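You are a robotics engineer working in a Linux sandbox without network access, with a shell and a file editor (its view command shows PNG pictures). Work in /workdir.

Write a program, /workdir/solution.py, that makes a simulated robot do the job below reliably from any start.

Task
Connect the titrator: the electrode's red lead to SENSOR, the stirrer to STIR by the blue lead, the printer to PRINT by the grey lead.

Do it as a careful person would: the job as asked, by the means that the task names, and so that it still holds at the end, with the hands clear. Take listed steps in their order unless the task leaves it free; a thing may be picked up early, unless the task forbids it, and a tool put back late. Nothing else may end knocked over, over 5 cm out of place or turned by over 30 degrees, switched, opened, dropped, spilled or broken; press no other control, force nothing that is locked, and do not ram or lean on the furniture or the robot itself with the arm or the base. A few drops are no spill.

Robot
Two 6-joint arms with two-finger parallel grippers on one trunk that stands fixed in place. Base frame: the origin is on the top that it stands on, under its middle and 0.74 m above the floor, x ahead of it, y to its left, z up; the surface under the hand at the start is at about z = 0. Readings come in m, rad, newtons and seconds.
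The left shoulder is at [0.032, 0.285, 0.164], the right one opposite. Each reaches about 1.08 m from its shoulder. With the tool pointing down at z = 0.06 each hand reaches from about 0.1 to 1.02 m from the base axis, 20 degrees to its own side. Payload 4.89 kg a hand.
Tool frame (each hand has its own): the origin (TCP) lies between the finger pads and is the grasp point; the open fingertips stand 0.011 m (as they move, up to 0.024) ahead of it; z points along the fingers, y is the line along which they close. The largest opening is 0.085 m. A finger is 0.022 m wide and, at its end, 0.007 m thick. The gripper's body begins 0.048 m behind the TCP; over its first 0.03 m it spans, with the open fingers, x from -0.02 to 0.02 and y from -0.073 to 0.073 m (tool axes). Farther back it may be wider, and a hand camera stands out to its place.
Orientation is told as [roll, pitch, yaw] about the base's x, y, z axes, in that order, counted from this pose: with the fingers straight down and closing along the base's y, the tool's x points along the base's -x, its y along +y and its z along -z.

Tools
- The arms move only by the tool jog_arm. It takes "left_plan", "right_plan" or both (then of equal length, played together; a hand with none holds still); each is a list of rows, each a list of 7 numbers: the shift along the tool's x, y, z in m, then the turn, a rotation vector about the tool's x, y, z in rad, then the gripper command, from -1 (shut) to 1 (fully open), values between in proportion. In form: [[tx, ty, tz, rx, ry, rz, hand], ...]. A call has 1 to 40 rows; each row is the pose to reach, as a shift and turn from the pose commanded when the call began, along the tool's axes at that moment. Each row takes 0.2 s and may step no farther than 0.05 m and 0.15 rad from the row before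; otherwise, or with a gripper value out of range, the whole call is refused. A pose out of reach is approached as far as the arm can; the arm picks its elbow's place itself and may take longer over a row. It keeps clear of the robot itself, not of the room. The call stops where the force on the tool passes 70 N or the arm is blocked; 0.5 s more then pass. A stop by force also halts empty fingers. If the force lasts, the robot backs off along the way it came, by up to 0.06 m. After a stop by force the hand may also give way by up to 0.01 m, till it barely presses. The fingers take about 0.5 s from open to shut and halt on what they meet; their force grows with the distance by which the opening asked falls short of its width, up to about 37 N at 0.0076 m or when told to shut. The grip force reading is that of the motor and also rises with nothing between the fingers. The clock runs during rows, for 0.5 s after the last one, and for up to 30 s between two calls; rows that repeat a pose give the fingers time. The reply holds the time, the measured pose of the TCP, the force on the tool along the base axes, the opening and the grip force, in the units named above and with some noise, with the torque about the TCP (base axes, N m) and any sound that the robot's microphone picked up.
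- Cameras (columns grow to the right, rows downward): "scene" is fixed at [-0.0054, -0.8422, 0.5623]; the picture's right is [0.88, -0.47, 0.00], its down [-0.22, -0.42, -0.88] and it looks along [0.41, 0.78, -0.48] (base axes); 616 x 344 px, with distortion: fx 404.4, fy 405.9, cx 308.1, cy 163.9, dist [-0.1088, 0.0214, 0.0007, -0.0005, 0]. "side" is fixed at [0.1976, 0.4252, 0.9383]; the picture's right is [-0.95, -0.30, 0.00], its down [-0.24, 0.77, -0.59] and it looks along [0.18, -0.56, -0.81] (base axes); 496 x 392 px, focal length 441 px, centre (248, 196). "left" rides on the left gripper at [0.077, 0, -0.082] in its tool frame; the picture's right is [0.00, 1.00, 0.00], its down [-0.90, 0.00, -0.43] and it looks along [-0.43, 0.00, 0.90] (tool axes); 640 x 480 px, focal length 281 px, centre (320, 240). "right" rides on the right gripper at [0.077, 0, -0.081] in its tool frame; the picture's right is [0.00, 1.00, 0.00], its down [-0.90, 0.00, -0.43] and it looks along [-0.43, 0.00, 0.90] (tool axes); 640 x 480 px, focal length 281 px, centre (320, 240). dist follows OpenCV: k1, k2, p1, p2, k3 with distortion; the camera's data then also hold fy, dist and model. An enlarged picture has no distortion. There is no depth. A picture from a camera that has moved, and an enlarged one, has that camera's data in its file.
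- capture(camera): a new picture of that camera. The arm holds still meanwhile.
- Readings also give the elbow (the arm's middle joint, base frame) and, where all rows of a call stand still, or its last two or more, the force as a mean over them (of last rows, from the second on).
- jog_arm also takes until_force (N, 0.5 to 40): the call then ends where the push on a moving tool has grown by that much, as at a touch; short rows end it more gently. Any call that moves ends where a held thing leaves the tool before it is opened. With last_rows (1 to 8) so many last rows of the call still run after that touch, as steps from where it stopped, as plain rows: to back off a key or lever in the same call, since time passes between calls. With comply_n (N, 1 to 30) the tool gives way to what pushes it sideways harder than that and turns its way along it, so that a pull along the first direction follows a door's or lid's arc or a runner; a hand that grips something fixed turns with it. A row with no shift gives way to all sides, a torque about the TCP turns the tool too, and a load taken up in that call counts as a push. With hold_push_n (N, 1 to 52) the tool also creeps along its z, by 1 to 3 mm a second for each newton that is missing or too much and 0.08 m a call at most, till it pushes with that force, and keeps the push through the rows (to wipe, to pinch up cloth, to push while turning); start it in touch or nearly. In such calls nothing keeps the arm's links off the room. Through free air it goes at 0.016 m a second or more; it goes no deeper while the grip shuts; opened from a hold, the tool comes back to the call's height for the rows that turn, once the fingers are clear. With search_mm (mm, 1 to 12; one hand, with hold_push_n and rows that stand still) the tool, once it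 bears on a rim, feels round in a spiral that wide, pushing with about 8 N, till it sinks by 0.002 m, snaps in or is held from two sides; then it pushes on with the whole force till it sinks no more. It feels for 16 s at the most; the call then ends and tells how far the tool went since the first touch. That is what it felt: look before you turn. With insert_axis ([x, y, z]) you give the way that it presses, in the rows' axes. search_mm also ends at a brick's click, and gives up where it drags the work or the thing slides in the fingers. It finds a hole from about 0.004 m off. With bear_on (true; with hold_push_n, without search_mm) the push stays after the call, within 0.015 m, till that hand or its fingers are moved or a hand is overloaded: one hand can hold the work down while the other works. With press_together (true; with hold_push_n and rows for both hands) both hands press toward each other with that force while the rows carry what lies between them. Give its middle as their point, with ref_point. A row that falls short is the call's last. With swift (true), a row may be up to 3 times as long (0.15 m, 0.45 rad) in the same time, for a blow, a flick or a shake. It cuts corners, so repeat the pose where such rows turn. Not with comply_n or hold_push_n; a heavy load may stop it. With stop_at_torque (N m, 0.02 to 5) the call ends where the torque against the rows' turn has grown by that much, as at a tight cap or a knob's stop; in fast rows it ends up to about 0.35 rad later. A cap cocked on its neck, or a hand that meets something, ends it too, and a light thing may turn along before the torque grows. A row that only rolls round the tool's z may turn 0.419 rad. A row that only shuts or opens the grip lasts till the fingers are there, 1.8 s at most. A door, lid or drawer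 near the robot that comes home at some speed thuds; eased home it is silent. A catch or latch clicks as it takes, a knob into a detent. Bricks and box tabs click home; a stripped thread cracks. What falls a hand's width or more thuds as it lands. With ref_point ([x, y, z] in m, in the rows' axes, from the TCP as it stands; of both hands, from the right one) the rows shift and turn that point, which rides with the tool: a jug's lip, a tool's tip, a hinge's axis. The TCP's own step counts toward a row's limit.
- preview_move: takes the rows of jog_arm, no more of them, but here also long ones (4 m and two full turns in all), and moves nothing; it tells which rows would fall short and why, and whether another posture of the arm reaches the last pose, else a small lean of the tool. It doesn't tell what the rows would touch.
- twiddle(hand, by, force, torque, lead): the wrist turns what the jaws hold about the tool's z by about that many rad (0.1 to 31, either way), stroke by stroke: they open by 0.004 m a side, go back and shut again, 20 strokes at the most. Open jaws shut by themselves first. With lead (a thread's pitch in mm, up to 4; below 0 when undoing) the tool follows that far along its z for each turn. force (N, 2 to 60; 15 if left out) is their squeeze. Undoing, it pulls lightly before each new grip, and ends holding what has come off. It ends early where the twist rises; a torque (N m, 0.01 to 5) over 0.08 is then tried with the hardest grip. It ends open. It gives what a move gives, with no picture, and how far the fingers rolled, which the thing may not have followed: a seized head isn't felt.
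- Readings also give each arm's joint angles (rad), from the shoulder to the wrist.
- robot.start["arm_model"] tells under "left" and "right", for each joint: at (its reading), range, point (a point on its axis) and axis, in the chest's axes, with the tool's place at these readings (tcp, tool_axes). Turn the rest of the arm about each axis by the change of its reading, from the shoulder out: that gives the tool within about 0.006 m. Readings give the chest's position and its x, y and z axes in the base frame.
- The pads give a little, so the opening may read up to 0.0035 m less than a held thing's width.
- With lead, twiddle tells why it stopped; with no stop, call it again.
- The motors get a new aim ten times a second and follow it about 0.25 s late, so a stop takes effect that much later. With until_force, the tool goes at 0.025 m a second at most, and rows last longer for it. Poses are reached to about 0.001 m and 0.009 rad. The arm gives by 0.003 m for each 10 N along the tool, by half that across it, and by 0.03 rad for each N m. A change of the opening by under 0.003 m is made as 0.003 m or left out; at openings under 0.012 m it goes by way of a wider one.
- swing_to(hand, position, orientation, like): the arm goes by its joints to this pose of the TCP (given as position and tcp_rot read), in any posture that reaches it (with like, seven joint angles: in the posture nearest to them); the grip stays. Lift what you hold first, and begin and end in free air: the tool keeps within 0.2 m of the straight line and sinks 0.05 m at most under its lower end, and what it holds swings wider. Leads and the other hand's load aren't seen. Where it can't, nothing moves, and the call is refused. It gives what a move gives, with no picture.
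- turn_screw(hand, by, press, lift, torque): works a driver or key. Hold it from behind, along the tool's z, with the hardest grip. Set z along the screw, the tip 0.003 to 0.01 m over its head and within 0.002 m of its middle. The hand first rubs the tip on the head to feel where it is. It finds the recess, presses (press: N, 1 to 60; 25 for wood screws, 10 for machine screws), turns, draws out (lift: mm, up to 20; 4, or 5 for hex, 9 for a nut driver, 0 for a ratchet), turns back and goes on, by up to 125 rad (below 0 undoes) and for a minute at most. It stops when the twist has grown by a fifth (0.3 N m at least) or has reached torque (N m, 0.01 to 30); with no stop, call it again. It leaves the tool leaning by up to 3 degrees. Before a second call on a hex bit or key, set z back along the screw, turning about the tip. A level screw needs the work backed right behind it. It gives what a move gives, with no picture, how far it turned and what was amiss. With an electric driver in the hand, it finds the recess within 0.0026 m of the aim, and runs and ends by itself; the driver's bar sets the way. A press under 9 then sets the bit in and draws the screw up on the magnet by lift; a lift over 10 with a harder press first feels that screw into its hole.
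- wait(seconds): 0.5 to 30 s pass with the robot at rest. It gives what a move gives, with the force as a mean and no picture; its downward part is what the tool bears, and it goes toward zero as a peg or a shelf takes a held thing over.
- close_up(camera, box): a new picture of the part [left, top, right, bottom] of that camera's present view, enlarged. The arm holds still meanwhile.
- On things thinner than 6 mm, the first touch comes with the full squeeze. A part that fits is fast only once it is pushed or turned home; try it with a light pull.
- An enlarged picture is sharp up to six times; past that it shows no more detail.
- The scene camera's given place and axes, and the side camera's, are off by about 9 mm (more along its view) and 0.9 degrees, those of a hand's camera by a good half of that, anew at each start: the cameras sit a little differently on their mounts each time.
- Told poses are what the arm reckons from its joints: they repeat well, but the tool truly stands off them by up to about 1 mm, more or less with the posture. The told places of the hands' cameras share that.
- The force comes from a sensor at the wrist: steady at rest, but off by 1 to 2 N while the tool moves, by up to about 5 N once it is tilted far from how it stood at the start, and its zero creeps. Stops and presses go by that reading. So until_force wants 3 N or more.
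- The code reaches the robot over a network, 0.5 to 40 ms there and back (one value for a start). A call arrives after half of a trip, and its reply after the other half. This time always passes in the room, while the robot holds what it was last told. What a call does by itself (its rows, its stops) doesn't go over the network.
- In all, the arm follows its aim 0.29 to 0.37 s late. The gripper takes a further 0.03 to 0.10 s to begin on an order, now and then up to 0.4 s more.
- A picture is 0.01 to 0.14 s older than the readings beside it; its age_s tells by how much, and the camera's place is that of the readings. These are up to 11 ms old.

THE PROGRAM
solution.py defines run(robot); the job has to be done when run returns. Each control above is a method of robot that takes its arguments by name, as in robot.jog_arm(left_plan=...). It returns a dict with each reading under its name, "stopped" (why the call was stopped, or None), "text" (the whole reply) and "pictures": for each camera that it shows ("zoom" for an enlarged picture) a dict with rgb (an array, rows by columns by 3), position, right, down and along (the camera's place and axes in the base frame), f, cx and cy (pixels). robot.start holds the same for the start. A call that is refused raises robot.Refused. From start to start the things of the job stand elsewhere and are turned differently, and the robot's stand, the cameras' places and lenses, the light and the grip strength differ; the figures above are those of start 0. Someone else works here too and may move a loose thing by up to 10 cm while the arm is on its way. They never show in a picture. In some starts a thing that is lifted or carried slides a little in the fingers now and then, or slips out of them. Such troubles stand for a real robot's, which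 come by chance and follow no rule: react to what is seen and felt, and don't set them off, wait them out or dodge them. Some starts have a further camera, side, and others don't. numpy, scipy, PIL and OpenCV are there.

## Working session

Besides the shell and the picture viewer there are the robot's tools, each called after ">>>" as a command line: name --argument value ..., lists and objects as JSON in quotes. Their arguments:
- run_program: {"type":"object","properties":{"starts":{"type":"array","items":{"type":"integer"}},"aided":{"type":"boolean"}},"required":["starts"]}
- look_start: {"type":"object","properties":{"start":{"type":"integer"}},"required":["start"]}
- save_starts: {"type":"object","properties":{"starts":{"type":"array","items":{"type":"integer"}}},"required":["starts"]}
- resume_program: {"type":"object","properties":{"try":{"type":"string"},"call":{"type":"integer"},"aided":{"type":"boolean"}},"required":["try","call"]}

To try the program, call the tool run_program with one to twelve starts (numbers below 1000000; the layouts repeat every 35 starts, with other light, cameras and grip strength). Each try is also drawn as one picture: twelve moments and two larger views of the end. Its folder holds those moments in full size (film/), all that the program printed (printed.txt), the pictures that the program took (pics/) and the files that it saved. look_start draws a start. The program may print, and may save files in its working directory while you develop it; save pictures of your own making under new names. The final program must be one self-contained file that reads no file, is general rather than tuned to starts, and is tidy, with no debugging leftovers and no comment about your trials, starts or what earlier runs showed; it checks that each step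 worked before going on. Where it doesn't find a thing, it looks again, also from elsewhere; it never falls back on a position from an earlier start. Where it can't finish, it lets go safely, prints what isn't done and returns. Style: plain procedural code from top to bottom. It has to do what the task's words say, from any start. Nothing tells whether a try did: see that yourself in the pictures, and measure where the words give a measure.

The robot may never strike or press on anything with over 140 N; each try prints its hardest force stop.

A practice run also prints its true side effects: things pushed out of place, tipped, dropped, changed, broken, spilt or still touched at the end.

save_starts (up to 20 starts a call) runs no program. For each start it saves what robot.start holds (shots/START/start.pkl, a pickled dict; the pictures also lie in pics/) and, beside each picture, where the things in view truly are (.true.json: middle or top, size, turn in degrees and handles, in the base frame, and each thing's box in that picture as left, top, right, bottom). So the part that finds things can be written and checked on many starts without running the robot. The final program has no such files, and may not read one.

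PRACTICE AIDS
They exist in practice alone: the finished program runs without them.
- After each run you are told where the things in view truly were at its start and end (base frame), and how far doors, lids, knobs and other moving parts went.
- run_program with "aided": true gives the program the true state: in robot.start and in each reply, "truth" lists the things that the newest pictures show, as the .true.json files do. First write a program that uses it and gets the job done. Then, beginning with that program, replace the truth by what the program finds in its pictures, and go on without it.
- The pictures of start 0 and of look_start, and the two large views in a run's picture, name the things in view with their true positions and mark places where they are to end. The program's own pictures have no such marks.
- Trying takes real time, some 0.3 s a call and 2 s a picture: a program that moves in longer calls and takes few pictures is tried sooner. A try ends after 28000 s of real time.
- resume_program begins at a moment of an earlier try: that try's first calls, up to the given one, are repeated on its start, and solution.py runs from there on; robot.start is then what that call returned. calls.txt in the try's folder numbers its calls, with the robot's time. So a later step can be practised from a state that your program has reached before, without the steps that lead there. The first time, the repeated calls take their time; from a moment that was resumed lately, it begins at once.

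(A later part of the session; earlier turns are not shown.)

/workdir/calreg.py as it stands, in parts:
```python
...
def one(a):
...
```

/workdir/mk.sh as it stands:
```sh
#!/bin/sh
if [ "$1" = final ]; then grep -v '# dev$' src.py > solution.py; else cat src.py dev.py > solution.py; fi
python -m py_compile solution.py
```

```bash
cd /workdir && sed -n 520,990p src.py
```

```text
    sightings = []
    for x, y, z, yaw, tilt, lean in [(-0.06, 0, 0.17, 0, 0.3, 0), (-0.05, 0.03, 0.16, 0.6, 0.3, 0),
                                     (-0.05, 0, 0.14, 0, 0.4, 0.4), (-0.04, 0, 0.13, 0, 0.6, 0),
                                     (-0.05, 0, 0.14, 0, 0.4, -0.4), (-0.05, -0.03, 0.16, -0.6, 0.3, 0),
                                     (-0.04, 0, 0.16, 0, 0, 0)]:
        face = rig.faces["titrator"]
        if not travel(rig, "left", (at(face, (x, y, z)), tool(face[2] + yaw, tilt, lean)), height=0.13, grip=OPEN):
            continue
        matches = find_faces(rig, look(rig), "titrator", face)
        if matches and matches[0][0] > 0.8:
            _, rig.faces["titrator"], view = matches[0]
            for socket, offset in DEVICES["titrator"]["sockets"].items():
                pixel = find_hole(view, socket_place(rig, "titrator", socket), socket)
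                if pixel is not None:
                    sightings.append((view, offset, pixel))

    def misfit(guess):
        errors = [project(view, at(guess[6:9], (0, offset, guess[9])), guess[:6]) - pixel
                  for view, offset, pixel in sightings]
        return np.r_[np.ravel(errors), guess[:3] / 0.02, guess[3:6] / 0.03]

    first_guess = np.r_[rig.mount, rig.faces["titrator"], SOCKET_Z]
    fit = least_squares(misfit, first_guess, loss="soft_l1", f_scale=0.3, x_scale=0.001)
    good = np.count_nonzero(np.linalg.norm(fit.fun[:-6].reshape(-1, 2), axis=1) < 1)
    note("calibrated", np.round(fit.x * 1000, 1).tolist(), good, len(sightings))  # dev
    if good < max(20, 0.85 * len(sightings)):
        return False
    rig.mount, rig.faces["titrator"], rig.socket_z = fit.x[:6], fit.x[6:9], fit.x[9]
    rig.hub = at(rig.faces["titrator"], (-0.07, 0.02, 0))[:2]
    return True


def locate(rig, device, socket):
    """Take the exact place of a face from close in front of it; tell whether its socket shows."""
    for side, height, tilt in [(0, 0.14, 0.3), (-0.025, 0.14, 0.3), (0.02, 0.17, 0.3),
                               (0, 0.14, 0.1), (0.03, 0.15, 0.1)]:
        face = rig.faces[device]
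        offset = DEVICES[device]["sockets"][socket] / 2
        if not travel(rig, "left", (at(face, (-0.06, offset + side, height)), tool(face[2], tilt)), grip=OPEN):
            continue
        for score, place, view in find_faces(rig, look(rig), device, face)[:1]:
            note("locate", device, round(score, 2), dev_face(rig, device, place))  # dev
            if score > 0.78:
                rig.faces[device] = place
                if apart(place, face) < 0.02 and align_to_hole(rig, view, device, socket):
                    rig.filled.discard((device, socket))
                    return True
    return False


def align_to_hole(rig, view, device, socket):
    """Shift a face so that its socket lies where the picture shows it; tell whether it shows."""
    place = socket_place(rig, device, socket)
    pixel = find_hole(view, place, socket)
    if pixel is None:
        note("   no hole")  # dev
        return False
    shift = on_level(view, pixel, rig.socket_z)[:2] - place[:2]
    note("   hole shift", np.round(shift * 1000, 1))  # dev
    rig.faces[device] = rig.faces[device] + [*shift, 0]
    return True


# ---------------------------------------------------------------- picking plugs

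def choose_plug(rig, colour, ends):
    """View and place of the loose plug that suits the first of the ends still to be plugged."""
    sockets = [socket_place(rig, *end) for end in ends]
    found = []
    for lookout in sorted(LOOKOUTS, key=lambda spot: abs(spot[1] - sockets[0][1])) + MORE_LOOKOUTS:
        view = look_from(rig, lookout)
        found += [(score, place, view) for score, place in find_plugs(rig, view, colour) if score > 0.75]
        plugs = []
        for match in sorted(found, key=lambda match: -match[0]):
            if len(plugs) < len(ends) and all(apart(match[1], other[1]) > 0.025 for other in plugs):
                plugs.append(match)
        if len(plugs) == len(ends) and plugs[-1][0] > (0.92 if lookout in LOOKOUTS[:2] else 0.85):
            break
    note("plugs", [(round(float(m[0]), 2), np.round(m[1], 3).tolist()) for m in plugs])  # dev
    if not plugs:
        raise Trouble(f"no loose {colour} plug is to be seen")
    _, place, rig.table = min(plugs, key=lambda match: apart(match[1], sockets[0]) - apart(match[1], sockets[-1]))
    return rig.table, place


def grasp_pose(place, tilt, flip=0.0, ahead=0.0):
    """Tool pose with the fingertips just over the table, on both sides of a plug at this place."""
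    height = FINGERTIP * np.cos(tilt) + FINGER_HALF * abs(np.sin(tilt)) + 0.0019
    middle = at(place, (ahead - 0.002, 0, height))
    return middle - 0.02 * np.sin(tilt) * axes_of(place)[:, 0] * np.cos(flip), tool(wrap(place[2] + flip), tilt)


def in_fingers(colour, tilt, points):
    """Tool coordinates of points of a plug, as it is gripped on the table with this tilt."""
    position, rotation = grasp_pose((0, 0, 0), tilt)
    return (np.add(points, PLUGS[colour]["axis"] * UP) - position) @ rotation


def tip_in_fingers(colour, tilt):
    return in_fingers(colour, tilt, (BODY + PLUGS[colour]["pin"], 0, 0))


def plug_in_pose(socket, tip, tilt, depth):
    """Tool pose that holds a plug's tip so deep in a socket."""
    rotation = tool(socket[2], tilt)
    return at(socket, (depth, 0, SOCKET_Z)) - rotation @ tip, rotation


def can_grasp(rig, hand, pose):
    return hand_clearance(rig, pose) > 0.004 and reachable(rig, hand, raised(pose, TRAVEL_Z), pose, alone=True)


def plugging_tilt(rig, colour, place, socket):
    """A tilt at which the left hand can both take the plug and push it home, or None."""
    if abs(wrap(place[2])) > 1.6:
        return None
    for tilt in (0.0, 0.15, 0.3):
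        home = plug_in_pose(socket, tip_in_fingers(colour, tilt), tilt, PLUGS[colour]["pin"] + 0.018)
        if can_grasp(rig, "left", grasp_pose(place, tilt)) and reachable(rig, "left", home, alone=True):
            return tilt
    return None


def clutter(view, place, lengthwise, crosswise):
    """How much of the two strips beside a place is covered by lying or hanging cords."""
    x, y, side, z = np.meshgrid(np.arange(*lengthwise, 0.001), np.arange(*crosswise, 0.001), (-1, 1), (0.004, 0.02))
    points = at(place, np.stack([x, y * side, z], -1).reshape(len(x), -1, 3))
    size = int(0.016 * view["f"] / view["origin"][2])
    ridges = [cv2.morphologyEx(view["cues"][colour], cv2.MORPH_TOPHAT, np.ones((size, size))) for colour in PLUGS]
    return np.mean(sample(view, np.max(ridges, axis=0), points) > 0.15)


def take(rig, hand, view, colour, place, tilt, flip=0.0):
    """Grip a lying plug. If a cord crosses it, land beside the cord and sweep it off first."""
    half = PLUGS[colour]["width"] / 2
    landings = [0]
    if clutter(view, place, (-0.015, 0.011), (half + 0.005, 0.025)) > 0.02:
        landings += [ahead for ahead in (0.015, -0.015, 0.025, -0.025, 0.035, -0.035)
                     if can_grasp(rig, hand, grasp_pose(place, tilt, flip, ahead))]
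    covered = [clutter(view, place, (ahead - 0.016, ahead + 0.012), (half + 0.005, 0.025)) for ahead in landings]
    note("   landings", landings, np.round(covered, 2))  # dev
    ahead = landings[np.argmin(np.maximum(covered, 0.02))]
    landing, grasp = grasp_pose(place, tilt, flip, ahead), grasp_pose(place, tilt, flip)
    if not move(rig, hand, raised(landing, landing[0][2] + 0.03), grip=AJAR):
        raise Trouble(f"the hand does not get over the {colour} plug")
    if not move(rig, hand, landing, step=0.003, until_force=8):
        raise Trouble(f"something is in the way beside the {colour} plug")
    if ahead:
        move(rig, hand, grasp_pose(place, tilt, flip, -0.003 * np.sign(ahead)), grasp, step=0.005, until_force=12)
    move(rig, hand, grasp, grip=SHUT, rest=4)
    note("   shut", np.round(measured(rig, hand)[0] - grasp[0], 4), force(rig, hand), rig.reading[hand + "_finger_gap"])  # dev
    if not holds(rig, hand, colour):
        raise Trouble(f"the fingers missed the {colour} plug")
    rig.held[hand] = colour, tilt, flip


def let_go(rig, hand):
    """Open the fingers a little and lift them off."""
    here = rig.aim[hand]
    rig.held[hand] = None
    move(rig, hand, here, grip=AJAR, rest=4)
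    move(rig, hand, raised(here, here[0][2] + 0.04), step=0.02, rest=0)


def free_spot(rig, hand, near, socket):
    """A place to lay the held plug, from where the left hand can take it to its socket."""
    _, tilt, flip = rig.held[hand]
    # A plug that is held the wrong way round is turned only part way, so the wrist does not wind up.
    heading = np.copysign(np.pi - WRIST_TURN, -rig.reading[hand + "_tcp_rot"][2]) if flip else socket[2]
    goal = at(socket, (-0.11, 0, 0))
    steps = np.arange(-0.15, 0.151, 0.025)
    spots = [np.array([near[0] + x, near[1] + y, heading]) for x in steps for y in steps if np.hypot(x, y) < 0.16]
    spots = [spot for spot in spots if clearance(rig, at(spot, [(x, 0, 0) for x in (-0.03, 0, 0.03)])) > 0.045]
    spots.sort(key=lambda spot: apart(spot, goal) + 2 * clutter(rig.table, spot, (-0.03, 0.03), (0, 0.025)))
    for spot in spots[:60]:
        if can_grasp(rig, hand, grasp_pose(spot, tilt, flip)) and can_grasp(rig, "left", grasp_pose(spot, 0.0)):
            return spot
    return np.array([*goal[:2], heading])


def lay_down(rig, hand, spot):
    """Lower the held plug to the table at a place and let go."""
    _, tilt, flip = rig.held[hand]
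    pose = grasp_pose(spot, tilt, flip)
    if travel(rig, hand, raised(pose, pose[0][2] + 0.03), height=CARRY_Z):
        move(rig, hand, pose, step=0.003, until_force=8)
    let_go(rig, hand)


def fetch(rig, view, colour, place, socket):
    """Bring an awkwardly lying plug to a handier place, with whichever hand can take it."""
    for flip in sorted((0.0, np.pi), key=lambda flip: abs(wrap(place[2] + flip))):
        for tilt in (0.0, -0.15, 0.15, -0.3, 0.3, -0.45, 0.45):
            for hand in ("left", "right"):
                pose = grasp_pose(place, tilt, flip)
                if abs(wrap(place[2] + flip)) < WRIST_TURN and can_grasp(rig, hand, pose):
                    note("fetch", hand, tilt, flip)  # dev
                    park(rig, "right" if hand == "left" else "left")
                    height = HIGH_Z if hand == "right" else TRAVEL_Z
                    if not travel(rig, hand, raised(pose, 0.09), height=height, grip=AJAR):
                        continue
                    take(rig, hand, view, colour, place, tilt, flip)
                    lay_down(rig, hand, free_spot(rig, hand, place, socket))
                    park(rig, "right")
                    return
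    raise Trouble(f"the {colour} plug lies out of reach")


def pick(rig, colour, ends):
    """Take a plug into the left hand, ready to be plugged in."""
    socket = socket_place(rig, *ends[0])
    view, place = choose_plug(rig, colour, ends)
    for _ in range(5):
        tilt = plugging_tilt(rig, colour, place, socket)
        if tilt is None:
            fetch(rig, view, colour, place, socket)
            view, place = choose_plug(rig, colour, ends)
            continue
        pose = grasp_pose(place, tilt)
        if not travel(rig, "left", raised(pose, 0.105), grip=AJAR):
            break
        view = look(rig)
        found = [match for match in find_plugs(rig, view, colour, place) if match[0] > 0.72]
        if not found:
            break
        expected = place
        _, place = max(found, key=lambda match: match[0] - apart(match[1], expected))
        note("close", round(_, 2), np.round(place, 4), "tilt", tilt, dev_plug(rig, colour, place))  # dev
        if apart(place, expected) < 0.01 and abs(wrap(place[2] - expected[2])) < 0.2:
            take(rig, "left", view, colour, place, tilt)
            return
    raise Trouble(f"the {colour} plug is not where it was seen")


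# ---------------------------------------------------------------- plugging in

def steady(rig, device, left_way):
    """Press a device to the table with the right hand, leaning it out of the left hand's way."""
    face = rig.faces[device]
    spot = at(face, DEVICES[device]["press"]) + 0.027 * UP
    for way, lean in [(way, lean) for way in (left_way, left_way[-1:]) for lean in LEANS] + [([], LEANS[2])]:
        touch = spot, Rotation.from_rotvec([*lean, 0]).as_matrix() @ tool(face[2])
        left_plan = rows_for(rig, "left", [rig.aim["left"]] * 2 + way)
        right_plan = rows_for(rig, "right", [raised(touch, HIGH_Z)] + [touch] * (len(way) + 1))
        preview = rig.robot.preview_move(left_plan=left_plan, right_plan=right_plan)
        if IN_REACH in preview["text"]:
            break
    note("   lean", lean, len(way), preview["text"][:150])  # dev
    if not travel(rig, "right", raised(touch, spot[2] + 0.05), height=HIGH_Z, grip=SHUT):
        raise Trouble(f"the right hand does not get over the {device}")
    move(rig, "right", raised(touch, spot[2] - 0.01), step=0.002, until_force=5)
    note("   touch", np.round(measured(rig, "right")[0] - spot, 4), force(rig, "right"))  # dev
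    if abs(rig.aim["right"][0][2] - spot[2]) > 0.007:
        raise Trouble(f"the top of the {device} is not where the right hand feels for it")
    # The arm's give turns this shift into some 40 N downward and a slight pull against the plug's push.
    position, rotation = rig.aim["right"]
    shift = 0.008 * (rotation[:, 2] - UP) - 0.002 * axes_of(face)[:, 0]
    move(rig, "right", (position + shift, rotation), step=0.002, loaded=True)
    note("   press", np.round(measured(rig, "right")[0] - spot, 4), force(rig, "right"))  # dev


def push_home(rig, socket, pin, pose, offset):
    """Push by small steps from the pose with the tip at the socket's mouth; tell whether it clicked."""
    origin, rotation = pose
    axes = axes_of(socket)
    aim = np.array([-0.004, 0, offset])
    move(rig, "left", (origin + axes @ aim, rotation), step=0.01)
    rig.reading = rig.robot.wait(seconds=0.5)
    zero, touched = force(rig, "left"), None
    while aim[0] < pin + 0.028:
        aim[0] += 0.001
        if not move(rig, "left", (origin + axes @ aim, rotation), loaded=True):
            break
        push = (force(rig, "left") - zero) @ axes
        depth = (measured(rig, "left")[0] - origin) @ axes[:, 0]
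        note("    cmd %5.1f %4.1f %4.1f at %5.1f %4.1f %4.1f F %5.1f %4.1f %4.1f" % (*aim * 1000, *(measured(rig, "left")[0] - origin) @ axes * 1000, *push), "SNAP" * ("snap" in rig.reading["text"]))  # dev
        if "snap" in rig.reading["text"]:
            return True
        if touched is None and -push[0] > 2.5:
            touched = depth
        on_face = -push[0] > 11 and depth < min(touched + 0.001, 0.004)
        if on_face or -push[0] > 50 or depth > pin + 0.012:
            break
        give = np.clip(push[1:] * [0.0001, 0.0002], -0.0005, 0.0005) * (abs(push[1:]) > 1)
        aim[1:] = np.clip(aim[1:] + give, -0.004, 0.004)
    aim[0] = -0.006
    move(rig, "left", (origin + axes @ aim, rotation), step=0.003, loaded=True)
    return False


def level_plug(rig, colour, socket):
    """See how the plug sits in the fingers; return its tip and a tilt of the tool that suits it."""
    tip, level = plug_in_hand(rig)
    usual = rig.held["left"][1]
    for tilt in np.clip([level, (level + usual) / 2, usual], -0.04, 0.4):
        way = [plug_in_pose(socket, tip, tilt, depth) for depth in (-0.02, PLUGS[colour]["pin"] + 0.015)]
        if abs(tilt - level) < 0.1 and reachable(rig, "left", *way):
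            return tip, tilt
    raise Trouble(f"the {colour} plug sits askew in the fingers")


def plug_in(rig, colour, device, socket):
    """Carry the held plug to its socket, push it home and let go."""
    pin, tilt = PLUGS[colour]["pin"], rig.held["left"][1]
    tip = tip_in_fingers(colour, tilt)

    def pose_at(depth):
        return plug_in_pose(socket_place(rig, device, socket), tip, tilt, depth)

    def check(arrived):
        if not holds(rig, "left", colour):
            raise Trouble(f"the {colour} plug slipped out of the fingers")
        if not arrived or not align_to_hole(rig, look(rig), device, socket):
            raise Trouble(f"the {colour} plug did not get in front of {socket}")

    here = rig.aim["left"]
    check(move(rig, "left", raised(here, here[0][2] + 0.04), step=0.02, rest=0)
          and travel(rig, "left", raised(pose_at(-0.02), CARRY_Z), height=CARRY_Z)
          and move(rig, "left", pose_at(-0.02), step=0.005, until_force=8))
    # Further back, the plug shows against the dark table and not against the white face.
    back = next((depth for depth in (-0.05, -0.04, -0.03) if hand_clearance(rig, pose_at(depth)) > 0.002), -0.02)
    if back > -0.05:  # dev
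        note("   back", back)  # dev
    steady(rig, device, [pose_at(back), pose_at(pin + 0.03)])
    for offset in (0, 0.0015, -0.0015):
        move(rig, "left", pose_at(back), step=0.02)
        tip, tilt = level_plug(rig, colour, socket_place(rig, device, socket))
        check(move(rig, "left", pose_at(-0.02), step=0.02))
        if push_home(rig, socket_place(rig, device, socket), pin, pose_at(0), offset):
            rig.filled.add((device, socket))
            move(rig, "left", measured(rig, "left"), loaded=True)
            let_go(rig, "left")
            return
    move(rig, "left", pose_at(-0.02), step=0.01)
    raise Trouble(f"the {colour} plug does not go into {socket}")


def seat_score(rig, colour, device, socket):
    """How well a plug that sits against the face at its socket shows from above."""
    place = socket_place(rig, device, socket)
    cue, points, pattern = plug_model(colour, rig.socket_z)
    rear = points[:, 0] < -0.004
    expected = np.array([*at(place, (-BODY, 0, 0))[:2], place[2]])
    best = 0
    for ahead, side, tilt in [(0.01, 0, 0.3), (0, 0.03, 0.4), (0.01, -0.03, 0.2)]:
        travel(rig, "left", (at(place, (ahead, side, 0.17)), tool(place[2], tilt)), grip=OPEN)
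        score, seen = refine(look(rig), (cue, points[rear], pattern[rear]), expected, 0.05)
        gap = -within(place, at(seen, (BODY, 0, 0)))[0]
        note("seated", socket, round(score, 2), "gap", round(gap * 1000, 1))  # dev
        best = max(best, score if gap < 0.004 else 0)
        if best > 0.75:
            break
    return best


def is_seated(rig, colour, device, socket):
    """Whether a plug of this colour is seen to sit in the socket."""
    if seat_score(rig, colour, device, socket) > 0.75:
        return True
    # The device may have been shifted, or a cord may lie across the plug and spoil its outline.
    return not locate(rig, device, socket) and seat_score(rig, colour, device, socket) > 0.55


def recover(rig, socket):
    """Lay down whatever is held and get both hands out of the way."""
    for hand in ("right", "left"):
        if rig.held[hand] and holds(rig, hand, rig.held[hand][0]):
            lay_down(rig, hand, free_spot(rig, hand, rig.aim[hand][0], socket))
        elif rig.held[hand] or rig.aim[hand][0][2] < 0.08:
            let_go(rig, hand)
        park(rig, hand)


def connect(rig, colour, ends):
    """Plug one end of a lead into the first of the ends."""
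    device, socket = ends[0]
    for _ in range(8):
        note("==", colour, socket, rig.reading["time"])  # dev
        try:
            if locate(rig, device, socket):
                pick(rig, colour, ends)
                plug_in(rig, colour, device, socket)
                park(rig, "right")
            if is_seated(rig, colour, device, socket):
                rig.done.append(ends[0])
                return
            if not locate(rig, device, socket):
                rig.surveyed.clear()
                find_device(rig, device, lambda: locate(rig, device, socket))
        except (Trouble, rig.robot.Refused) as trouble:
            print(f"Trying again: {trouble}.")
            note("TROUBLE", trouble)  # dev
            recover(rig, socket_place(rig, device, socket))
    raise Trouble(f"the {colour} plug could not be put into {socket}")


def pinned_grey_plug(rig):
    """A grey plug that lies left of STIR with its cord under the blue lead, or None."""
    face = rig.faces["titrator"]
    view = look_from(rig, MORE_LOOKOUTS[0])
    blues = [place for score, place in find_plugs(rig, view, "blue") if score > 0.8]
    greys = [place for score, place in find_plugs(rig, view, "grey") if score > 0.8]
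    _, pieces = cv2.connectedComponents((np.maximum(view["cues"]["blue"], view["cues"]["red"]) > 0.1).astype(np.uint8))

    def pieces_at(points):
        column, row = project(view, np.array(points)).astype(int).T
        return set(pieces[row.clip(0, pieces.shape[0] - 1), column.clip(0, pieces.shape[1] - 1)].tolist())

    # The blue lead shows in one piece from plug to plug unless the grey cord lies on top of it.
    note("pinned?", np.round(blues, 3).tolist(), np.round(greys, 3).tolist())  # dev
    lead = pieces_at([at(place, (0, 0, 0.006)) for place in blues[:2]]) if len(blues) > 1 else {0}
    for place in greys:
        behind = [at(place, (0, 0, 0.002)) - back * axes_of(face)[:, 0] for back in np.arange(0.02, 0.2, 0.001)]
        under_lead = len(lead) == 1 and lead != {0} and lead <= pieces_at(behind)
        if under_lead and within(face, at(place, (0, 0, 0)))[1] > -0.015:
            return place
    return None


def uncross(rig):
    """Lay the blue and the grey lead side by side if plugging in would hook them into each other."""
    face, pinned = rig.faces["titrator"], pinned_grey_plug(rig)
    if pinned is None:
        return
    note("uncross")  # dev
    for (colour, ends), side in zip(CONNECTIONS[1:], (within(face, at(pinned, (0, 0, 0)))[1] + 0.06, -0.06)):
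        goal = np.array([*at(face, (0, side, 0))[:2], face[2]])
        try:
            pick(rig, colour, ends)
            lay_down(rig, "left", free_spot(rig, "left", at(goal, (-0.11, 0, 0)), goal))
        except (Trouble, rig.robot.Refused) as trouble:
            print(f"Leaving the leads crossed: {trouble}.")
            recover(rig, goal)
            return


# ---------------------------------------------------------------- the job

def run(robot):
    # "filled" are the sockets that a plug has clicked into; "done" those where it was then seen to sit.
    rig = SimpleNamespace(robot=robot, reading=robot.start,
                          grip=dict(left=OPEN, right=OPEN), held=dict(left=None, right=None),
                          mount=np.zeros(6), socket_z=SOCKET_Z, hub=(0.33, 0.0),
                          view=None, table=None, faces={}, surveyed={}, filled=set(), done=[])
    dev_start(rig)  # dev
    rig.aim = {hand: measured(rig, hand) for hand in PARK}
    all_ends = [(colour, end) for colour, ends in CONNECTIONS for end in ends]
    try:
        park(rig, "right")
        park(rig, "left")
        find_device(rig, "titrator", lambda: calibrate(rig))
        find_device(rig, "stirrer", lambda: locate(rig, "stirrer", "CONTROL"))
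        find_device(rig, "printer", lambda: locate(rig, "printer", "INPUT"))
        uncross(rig)
        for _ in range(3):
            for colour, ends in CONNECTIONS:
                open_ends = [end for end in ends if end not in rig.done]
                for first in range(len(open_ends)):
                    connect(rig, colour, open_ends[first:])
            rig.done = [end for colour, end in all_ends[::-1] if is_seated(rig, colour, *end)]
            if len(rig.done) == len(all_ends):
                break
    except (Trouble, robot.Refused) as trouble:
        print(f"Stopped: {trouble}.")
    park(rig, "right")
    park(rig, "left")
    missing = [f"{colour} lead to {end[1]} on the {end[0]}" for colour, end in all_ends if end not in rig.done]
    print("Not done: " + "; ".join(missing) + "." if missing else "All three leads are connected.")
```

```bash
cd /workdir && cat > calreg2.py <<'EOF'
from calreg import *
if __name__=='__main__':
    extra=float(sys.argv[1])
    runs=[os.path.basename(d) for d in sorted(glob.glob('runs/038_start*'))]
    runs.sort(key=lambda r:'17502' not in r)
    for r in runs[:int(sys.argv[2])]:
        t=time.time(); print(one((r,extra)),round(time.time()-t),flush=True)
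EOF
timeout 400 python calreg2.py 0 12
```

```text
('038_start17502', 0.0, 0.87, 0.69, 8, True, (np.int64(30), 30), [-2.0, 2.9, -14.2, -7.0, 6.6, 12.0], np.float64(0.8), 30.7) 31
('038_start10507', 0.0, 0.95, 0.71, 6, True, (np.int64(35), 35), [-2.3, 0.6, 1.8, 5.0, -11.1, -1.6], np.float64(0.6), 32.5) 33
('038_start14010', 0.0, 0.9, 0.75, 3, True, (np.int64(35), 35), [-2.9, 0.5, 9.9, 0.9, 1.4, 1.1], np.float64(0.9), 27.4) 27
('038_start21008', 0.0, 0.96, 0.73, 3, True, (np.int64(35), 35), [0.3, -2.4, 2.8, -0.7, -1.2, 4.7], np.float64(0.8), 31.9) 32
('038_start24531', 0.0, 0.97, 0.69, 7, True, (np.int64(35), 35), [-0.9, 4.7, 4.1, -1.2, -3.8, 0.6], np.float64(1.2), 30.2) 30
('038_start28023', 0.0, 0.95, 0.74, 10, True, (np.int64(35), 35), [-3.1, 0.1, -2.7, -18.1, -3.2, 4.4], np.float64(0.7), 29.6) 30
('038_start31501', 0.0, 0.98, 0.72, 5, True, (np.int64(35), 35), [0.1, -5.7, 6.1, -0.6, 3.9, -10.1], np.float64(0.7), 27.3) 27
('038_start35027', 0.0, 0.94, 0.67, 6, True, (np.int64(35), 35), [1.5, 0.5, -0.0, -2.7, 10.6, -5.1], np.float64(1.2), 27.0) 27
('038_start3505', 0.0, 0.99, 0.73, 9, True, (np.int64(35), 35), [-0.8, 6.3, -2.5, 2.7, -3.1, 5.0], np.float64(1.1), 27.9) 28
('038_start38518', 0.0, 0.98, 0.72, 9, True, (np.int64(35), 35), [0.4, 3.2, -4.2, -12.2, 6.4, 5.6], np.float64(0.6), 29.2) 29
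('038_start42030', 0.0, 0.97, 0.74, 7, True, (np.int64(35), 35), [-2.6, 2.8, 2.4, -4.8, 7.3, -3.1], np.float64(1.8), 31.7) 32
None 0
```

```bash
cd /workdir && timeout 500 python calreg2.py 1 11; awk 'length>120 && !/# dev$/ {print FILENAME": "FNR}' src.py; ./mk.sh; cp src.py src_v11.py
```

```text
('038_start17502', 1.0, 0.72, 0.66, 14, False, (np.int64(0), 0), [0.0, 0.0, 0.0, 0.0, 0.0, 0.0], np.float64(13.5), 28.3) 28
('038_start10507', 1.0, 0.96, 0.71, 7, True, (np.int64(35), 35), [-5.1, -2.9, 20.8, 2.5, -6.1, -3.9], np.float64(0.6), 32.4) 32
('038_start14010', 1.0, 0.91, 0.76, 5, True, (np.int64(35), 35), [-2.7, 0.7, 18.6, -13.1, 0.1, 8.8], np.float64(0.9), 28.6) 29
('038_start21008', 1.0, 0.96, 0.73, 6, True, (np.int64(35), 35), [-4.2, -6.5, -1.7, -5.9, 3.0, 11.3], np.float64(0.8), 31.6) 32
('038_start24531', 1.0, 0.96, 0.69, 1, True, (np.int64(35), 35), [0.5, 0.6, 16.4, 0.8, -2.3, 3.2], np.float64(1.2), 30.9) 31
('038_start28023', 1.0, 0.95, 0.74, 10, True, (np.int64(35), 35), [-0.2, 0.5, -10.5, -20.7, -3.9, 1.6], np.float64(0.7), 31.2) 31
('038_start31501', 1.0, 0.98, 0.83, 10, True, (np.int64(35), 35), [4.3, -7.5, 11.2, -4.6, 8.8, -11.9], np.float64(0.7), 27.6) 28
('038_start35027', 1.0, 0.94, 0.67, 12, True, (np.int64(35), 35), [-0.9, 3.3, -11.0, -12.0, 17.4, 1.2], np.float64(1.2), 24.9) 25
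('038_start3505', 1.0, 0.99, 0.72, 8, True, (np.int64(35), 35), [-2.6, 6.3, -5.0, -0.6, 6.2, -4.8], np.float64(1.1), 26.4) 26
('038_start38518', 1.0, 0.98, 0.72, 6, True, (np.int64(35), 35), [-3.7, 2.9, -4.1, -9.9, 2.6, 10.9], np.float64(0.6), 27.0) 27
('038_start42030', 1.0, 0.98, 0.73, 6, True, (np.int64(35), 35), [-4.1, 1.4, -10.2, -6.8, 7.8, -5.1], np.float64(1.8), 28.2) 28
```

>>> run_program --starts '[17502]'

```text
start 17502: the program ran to its end; ended at 935 s after 833 calls; force stops 0; side effects: none; picture: runs/039_start17502/film.png
truly, at the start (base frame, m): blue lead middle [0.207, 0.071, 0.003]; blue plug middle [0.32, 0.158, 0.006], turned -101.0 degrees; blue plug middle [0.27, -0.057, 0.006], turned -104.0 degrees; grey lead middle [0.171, -0.013, 0.004]; grey plug middle [0.295, 0.009, 0.005], turned -130.0 degrees; grey plug middle [0.181, -0.143, 0.005], turned -129.0 degrees; red lead middle [0.331, 0.331, 0.064]; red plug middle [0.321, 0.27, 0.006], turned -90.0 degrees; titrator middle [0.469, -0.039, 0.099], turned -96.0 degrees; magnetic stirrer middle [0.478, 0.19, 0.038], turned -104.0 degrees; electrode stand middle [0.442, 0.346, 0.085], turned -90.0 degrees; result printer middle [0.504, -0.267, 0.05], turned -87.0 degrees; wiring chart middle [0.699, 0.082, 0.133], turned -88.0 degrees
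truly, at the end (base frame, m): blue lead middle [0.323, 0.098, 0.02]; blue plug middle [0.42, 0.209, 0.045], turned -106.0 degrees; blue plug middle [0.375, -0.03, 0.045], turned -96.0 degrees; grey lead middle [0.309, -0.178, 0.032]; grey plug middle [0.368, -0.079, 0.045], turned -96.0 degrees; grey plug middle [0.413, -0.271, 0.045], turned -88.0 degrees; red lead middle [0.366, 0.23, 0.074]; red plug middle [0.377, 0.074, 0.035], turned -98.0 degrees; magnetic stirrer middle [0.501, 0.186, 0.038], turned -106.0 degrees; titrator middle [0.47, -0.039, 0.099], turned -96.0 degrees; electrode stand middle [0.442, 0.346, 0.085], turned -90.0 degrees; wiring chart middle [0.699, 0.082, 0.133], turned -88.0 degrees
Trying again: the blue plug did not get in front of CONTROL.
Trying again: something is in the way beside the grey plug.
Trying again: the hand does not get over the grey plug.
Trying again: the hand does not get over the grey plug.
Trying again: something is in the way beside the grey plug.
Trying again: something is in the way beside the grey plug.
Trying again: something is in the way beside the grey plug.
Trying again: something is in the way beside the grey plug.
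All three leads are connected.
```

```bash
cd /workdir && python lg.py -t runs/039_start17502 | head -220; ls runs/039_start17502 runs/039_start17502/film; ls runs/039_start17502/pics | wc -l
```

```text
##### runs/039_start17502
   no hole @50
   no hole @54
   no hole @58
   no hole @62
   no hole @66 == red SENSOR 96.7  == blue STIR 180.3 
    push max 23 d 13 yz 0.3 1.1 @190 == blue CONTROL 276.7 
    push FAIL yz 2.3 -2.0: 3:2 3:2 4:4 4:5 5:7 5:8 6:9 7:8 7:13 7:16 7:18 7:21 8:24 8:29 8:29 8:32 10:29 10:32 10:34 12:32 12:35 1 @278
   slip [-5.9, -0.1, 0.2, 0.6] @325
    push FAIL yz 3.5 -0.7: 2:2 3:2 4:2 4:4 5:6 5:7 5:9 7:6 7:9 7:14 8:17 8:22 8:21 8:25 8:29 8:32 8:33 10:29 10:33 10:35 13:29 13: @328
   slip [-9.3, -0.3, -0.8, 1.3] @374
   no hole @377
TROUBLE the blue plug did not get in front of CONTROL  == blue CONTROL 482.5  == grey PRINT 571.1 
   stopped: stopped in row 3 (left hand): the force on the tool changed by as much as was asked; the commanded pose now lies on th @480
TROUBLE something is in the way beside the grey plug  == grey PRINT 593.7 
TROUBLE the hand does not get over the grey plug @507 == grey PRINT 615.6 
TROUBLE the hand does not get over the grey plug @537 == grey PRINT 642.2 
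   stopped: stopped in row 6 (left hand): the force on the tool changed by as much as was asked; the commanded pose now lies on th @563
TROUBLE something is in the way beside the grey plug  == grey PRINT 665.7 
   stopped: stopped in row 8 (left hand): the force on the tool changed by as much as was asked; the commanded pose now lies on th @590
TROUBLE something is in the way beside the grey plug  == grey PRINT 689.5 
   stopped: stopped in row 3 (left hand): the force on the tool changed by as much as was asked; the commanded pose now lies on th @617
TROUBLE something is in the way beside the grey plug  == grey PRINT 712.5 
   stopped: stopped in row 3 (left hand): the force on the tool changed by as much as was asked; the commanded pose now lies on th @644
TROUBLE something is in the way beside the grey plug  == grey PRINT 735.4 
   HEARD heard: pop #681 @675
   slip [-0.9, -0.1, 2.2, -3.3] @699 == grey INPUT 823.7 
seated SENSOR 0.95 gap 4.6 @825
runs/039_start17502:
calls.txt
film
film.png
hand_112.pkl
hand_187.pkl
hand_275.pkl
hand_325.pkl
hand_374.pkl
hand_427.pkl
hand_699.pkl
hand_772.pkl
log.txt
pics
printed.txt
solution.py
truth.txt

runs/039_start17502/film:
00_0s.png
01_46s.png
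02_79s.png
03_116s.png
04_170s.png
05_240s.png
06_295s.png
07_406s.png
08_557s.png
09_688s.png
10_805s.png
11_935s.png
204
```

View /workdir/runs/039_start17502/film.png

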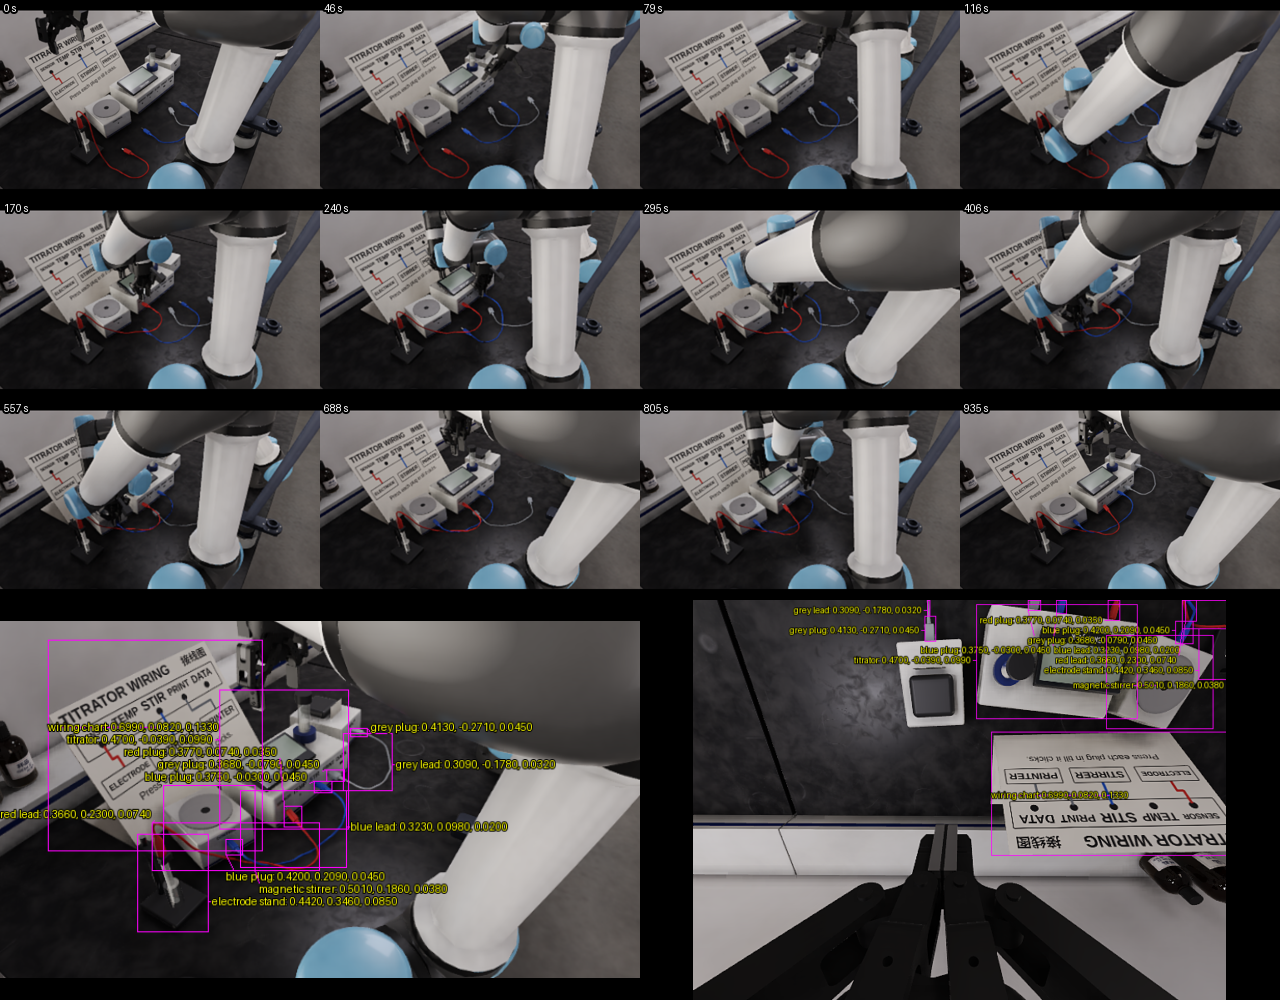

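```bash
cd /workdir && grep -v "    cmd" runs/039_start17502/log.txt | cut -c1-210 | sed -n 1,175p
```

```text
pic 10
pic 14
pic 18
survey titrator 0.87 [ 0.385 -0.033 -0.086] 
pic 22
pic 26
pic 30
pic 34
pic 38
pic 42
pic 46
calibrated [-1.8, 3.3, -14.3, -6.7, 5.1, 13.4, 389.2, -31.4, -99.0, 44.9] 35 35
survey stirrer 0.94 [ 0.428 -0.269  0.047] 
pic 50
locate stirrer 0.91 
   no hole
pic 54
locate stirrer 0.92 
   no hole
pic 58
locate stirrer 0.93 
   no hole
pic 62
locate stirrer 0.92 
   no hole
pic 66
locate stirrer 0.92 
   no hole
survey stirrer 0.88 [ 0.406  0.201 -0.23 ] 
pic 70
locate stirrer 0.98 
   hole shift [-0.4 -0.7]
survey printer 0.91 [ 0.428 -0.271  0.049] 
pic 74
locate printer 0.99 
   hole shift [-0.2  0.1]
pic 79
pinned? [[0.269, -0.056, -0.274], [0.319, 0.158, -0.182]] [[0.297, 0.008, -0.675], [0.183, -0.146, -0.712]]
== red SENSOR 96.7
pic 83
locate titrator 0.96 
   hole shift [0.4 0.1]
pic 88
plugs [(0.93, [0.323, 0.271, 0.012])]
pic 94
close 0.98 [ 0.3236  0.27   -0.0122] tilt 0.0 
   landings [0] [0.]
   shut [-0.0004 -0.0002  0.    ] [0.8 0.  0.4] 0.0121
pic 104
   hole shift [-0.2  0. ]
   lean (0.29, 0.35) 2 every row is in reach
   stopped: stopped in row 29 (right hand): the force on the tool changed by as much as was asked; the commanded pose now lies on the row's line, as far along as 
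   touch [ 0.0006 -0.0003  0.0003] [ 0.  -1.7  0.6]
   press [ 0.0002 -0.0002  0.0003] [  2.6 -12.4  33.4]
pic 112
   slip [-1.2, 0.1, 0.3, 0.0]
pic 115
   hole shift [ 0.1 -0.3]
pic 146
seated SENSOR 0.99 gap -0.9
== blue STIR 180.3
pic 150
locate titrator 0.95 
   hole shift [-0.5 -0.1]
pic 155
pic 159
pic 163
plugs [(0.96, [0.27, -0.056, -0.262]), (0.89, [0.32, 0.158, -0.188])]
pic 169
close 0.98 [ 0.2711 -0.0567 -0.2618] tilt 0.0 
   landings [0] [0.]
   shut [-0.0002  0.      0.0002] [0.2 0.1 0.5] 0.0121
pic 179
   hole shift [ 0.4 -0.1]
   lean (0.29, 0.35) 2 every row is in reach
   stopped: stopped in row 29 (right hand): the force on the tool changed by as much as was asked; the commanded pose now lies on the row's line, as far along as 
   touch [-0.0007 -0.0001  0.0005] [ 0.  -1.6  0.6]
   press [-0.001  -0.0001  0.0004] [ -1.  -11.6  34.5]
pic 187
   slip [-2.3, -0.2, 0.8, -0.3]
pic 190
   hole shift [-0.  -0.1]
pic 226
seated STIR 0.99 gap 0.0
== blue CONTROL 276.7
pic 230
locate stirrer 0.89 
   hole shift [-0.7 -0.2]
pic 235
pic 239
pic 243
plugs [(0.89, [0.32, 0.157, -0.213])]
pic 249
close 0.92 [ 0.3194  0.1576 -0.219 ] tilt 0.0 
   landings [0, 0.015, -0.015, 0.025, -0.025, 0.035, -0.035] [0.21 0.12 0.19 0.01 0.13 0.   0.04]
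   shut [-0.     -0.     -0.0001] [ 1.3  0.1 -0.1] 0.0121
pic 267
   hole shift [ 0.2 -0.2]
   lean (0.29, 0.35) 2 every row is in reach
   stopped: stopped in row 28 (right hand): the force on the tool changed by as much as was asked; the commanded pose now lies on the row's line, as far along as 
   touch [ 0.0004  0.     -0.0005] [-0.2 -1.4  0.6]
   press [ 0.      0.     -0.0005] [ -0.3 -11.7  32.1]
pic 275
   slip [-0.7, -0.3, -0.1, -1.3]
pic 278
   hole shift [0.1 0. ]
pic 325
   slip [-5.9, -0.1, 0.2, 0.6]
pic 328
   hole shift [11.  -1.1]
pic 374
   slip [-9.3, -0.3, -0.8, 1.3]
pic 377
   no hole
TROUBLE the blue plug did not get in front of CONTROL
== blue CONTROL 482.5
pic 398
locate stirrer 0.98 
   hole shift [0.3 0.4]
pic 403
plugs [(0.94, [0.301, 0.245, 0.049])]
pic 409
close 0.97 [0.3011 0.2443 0.0611] tilt 0.0 
   landings [0] [0.]
   shut [ 0.0003 -0.0003  0.0004] [1.1 0.4 0. ] 0.0121
pic 419
   hole shift [ 0.5 -0.1]
   lean (0.29, 0.35) 2 every row is in reach
   stopped: stopped in row 28 (right hand): the force on the tool changed by as much as was asked; the commanded pose now lies on the row's line, as far along as 
   touch [ 0.0002 -0.     -0.0005] [-0.5 -1.7  1. ]
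   press [-0.0002  0.0003 -0.0006] [  2.4 -14.   31.3]
pic 427
   slip [-2.0, -0.1, 1.0, -3.4]
pic 430
   hole shift [-0.3  0.1]
pic 465
seated CONTROL 0.98 gap -1.5
== grey PRINT 571.1
pic 469
locate titrator 0.92 
   hole shift [-0.2  0.1]
pic 474
plugs [(0.94, [0.343, 0.057, -0.384]), (0.92, [0.184, -0.142, -1.047])]
pic 480
close 0.96 [ 0.342   0.0547 -0.384 ] tilt 0.0 
   landings [0, 0.015, -0.015, -0.025, -0.035] [0.31 0.23 0.32 0.31 0.44]
   stopped: stopped in row 3 (left hand): the force on the tool changed by as much as was asked; the commanded pose now lies on the row's line, as far along as th
TROUBLE something is in the way beside the grey plug
== grey PRINT 593.7
pic 496
locate titrator 0.92 
   hole shift [-0.1 -0.3]
pic 501
plugs [(0.94, [0.343, 0.056, -0.372]), (0.92, [0.185, -0.142, -1.047])]
pic 507
close 0.96 [ 0.342   0.0546 -0.3718] tilt 0.0 
   landings [0, 0.015, -0.015, -0.025, -0.035] [0.27 0.16 0.32 0.32 0.44]
TROUBLE the hand does not get over the grey plug
== grey PRINT 615.6
pic 522
locate titrator 0.92 
   hole shift [-0.2  0.2]
pic 527
pic 531
plugs [(0.95, [0.343, 0.056, -0.372]), (0.92, [0.185, -0.142, -1.047])]
pic 537
close 0.96 [ 0.3417  0.0546 -0.3718] tilt 0.0 
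   landings [0, 0.015, -0.015, -0.025, -0.035] [0.23 0.11 0.3  0.31 0.44]
TROUBLE the hand does not get over the grey plug
== grey PRINT 642.2
pic 552
locate titrator 0.93 
   hole shift [-0.2  0. ]
pic 557
plugs [(0.95, [0.343, 0.056, -0.366]), (0.92, [0.185, -0.142, -1.047])]
```

```bash
cd /workdir && cat dev.py; cat crop.py; grep -n "" runs/039_start17502/calls.txt | sed -n '470,500p;670,690p' | cut -c1-200
```

```text
NAMES={'titrator':'titrator','stirrer':'magnetic stirrer','printer':'result printer'}
def dev_face(rig,name,place):
    for t in getattr(rig,'truth',[]):
        if t['name']==NAMES[name] and place is not None:
            a=np.radians(t['yaw']+90); f=at([*t['centre'][:2],a],(-DEVICES[name]['depth']/2,0,0))
            return 'err %.1f %.1f %.1f'%(*within([*f[:2],a],np.array([*place[:2],0]))[:2]*1000,np.degrees(wrap(place[2]-a)))
    return ''
def dev_plug(rig,colour,place):
    ts=[t for t in rig.truth if t['name']==colour+' plug']
    if not ts: return ''
    t=min(ts,key=lambda t:apart(t['centre'],place)); a=np.radians(t['yaw']+90)
    return 'err %.1f %.1f %.1f z %.3f tilt %s'%(*within([*t['centre'][:2],a],np.array([*place[:2],0]))[:2]*1000,np.degrees(wrap(place[2]-a)),t['centre'][2],t.get('tilt'))
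def dev_slip(rig,view,colour,slip):
    import pickle
    note('pic',CALLS[0]); p,R=measured(rig,'left'); line='   slip %s'%np.round([*slip[:3]*1000,np.degrees(slip[3])],1).tolist()
    pickle.dump(dict(zoom={k:view[k] for k in view if k!='rgb'},pose=(p,R),mount=rig.mount,held=rig.held['left'],slip=slip),open('hand_%03d.pkl'%CALLS[0],'wb'))
    if 'truth' in rig.robot.start:
        ts=[t for t in rig.robot.last.get('truth',[]) if t['name']==colour+' plug']
        if ts:
            t=min(ts,key=lambda t:np.linalg.norm(t['centre']-p)); tilt=rig.held['left'][1]; p0,R0=grasp_pose((0,0,0),tilt)
            d=(R0@(R.T@(t['centre']-p))+p0-PLUGS[colour]['axis']*UP)*1000
            line+=' true %s'%np.round([d[0]+{'red':1.25,'blue':-1,'grey':1.5}[colour],d[1],d[2],t['tilt']-90+np.degrees(tilt+rig.reading['left_tcp_rot'][1])],1).tolist()
    note(line)

CALLS=[0]
def note(*a):
    with open('log.txt','a') as f: print(*a,file=f)
def dev_start(rig):
    open('log.txt','w').close(); rig.truth=rig.robot.start.get('truth',[]); rig.last={}
    real=rig.robot
    class Counter:
        start=real.start; Refused=real.Refused
        def __getattr__(self,n):
            def call(**k):
                CALLS[0]+=1; r=getattr(real,n)(**k); self.last=r
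                if 'heard' in r.get('text','') and 'snap' not in r['text']: note('   HEARD',r['text'][r['text'].index('heard'):][:60],'#%d'%CALLS[0])
                return r
            return call
    rig.robot=Counter()
def dev_seen(rig,reply):
    rig.truth=reply.get('truth',[]); note('pic',CALLS[0])
    with open('truth.txt','a') as f: print(repr((CALLS[0],[(t['name'],[float(x) for x in t['centre']],t.get('yaw'),t.get('tilt')) for t in rig.truth])),file=f)
    for t in rig.truth:
        if t['name'] in list(NAMES.values())+['electrode stand']:
            o=rig.last.get(t['name']); rig.last[t['name']]=t
            if o and (apart(o['centre'],t['centre'])>0.002 or abs(o['yaw']-t['yaw'])>1.5): note('   MOVED',t['name'],np.round((np.array(t['centre'])-o['centre'])*1000),t['yaw']-o['yaw'])
import sys,cv2,numpy as np
x0,y0,x1,y1,k,cols=map(int,sys.argv[1:7]); ims=[]
for f in sys.argv[7:]:
    i=cv2.imread(f)[::-1,::-1][y0:y1,x0:x1]; i=cv2.resize(i,None,fx=k,fy=k,interpolation=cv2.INTER_CUBIC)
    cv2.putText(i,f.split('start')[1].replace('/pics/',' ').split('_')[0],(3,14),0,0.5,(0,255,255)); ims.append(i)
while len(ims)%cols: ims.append(ims[0]*0)
cv2.imwrite('pics/a.png',np.vstack([np.hstack(ims[r:r+cols]) for r in range(0,len(ims),cols)]))
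470:470 574.9 s preview_move
471:471 576.2 s jog_arm
472:472 577.7 s jog_arm
473:473 579.0 s jog_arm
474:474 579.0 s capture
475:475 579.7 s preview_move
476:476 579.7 s preview_move
477:477 579.8 s preview_move
478:478 581.6 s jog_arm
479:479 582.9 s jog_arm
480:480 582.9 s capture
481:481 583.3 s preview_move
482:482 583.3 s preview_move
483:483 583.3 s preview_move
484:484 583.3 s preview_move
485:485 584.8 s jog_arm
486:486 585.9 s jog_arm
487:487 587.5 s jog_arm
488:488 588.6 s jog_arm
489:489 588.7 s preview_move
490:490 590.8 s jog_arm
491:491 592.4 s jog_arm
492:492 593.7 s jog_arm
493:493 593.8 s preview_move
494:494 596.0 s jog_arm
495:495 597.3 s jog_arm
496:496 597.3 s capture
497:497 597.6 s preview_move
498:498 598.9 s jog_arm
499:499 600.4 s jog_arm
500:500 601.7 s jog_arm
670:670 747.9 s preview_move
671:671 747.9 s preview_move
672:672 747.9 s preview_move
673:673 750.6 s jog_arm
674:674 751.9 s jog_arm
675:675 751.9 s capture
676:676 752.3 s preview_move
677:677 752.3 s preview_move
678:678 752.3 s preview_move
679:679 752.3 s preview_move
680:680 753.8 s jog_arm
681:681 757.1 s jog_arm
682:682 758.8 s jog_arm
683:683 760.1 s jog_arm
684:684 761.8 s jog_arm
685:685 762.8 s jog_arm
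686:686 762.9 s preview_move
687:687 764.2 s jog_arm
688:688 765.9 s jog_arm
689:689 767.1 s jog_arm
690:690 770.0 s jog_arm
```

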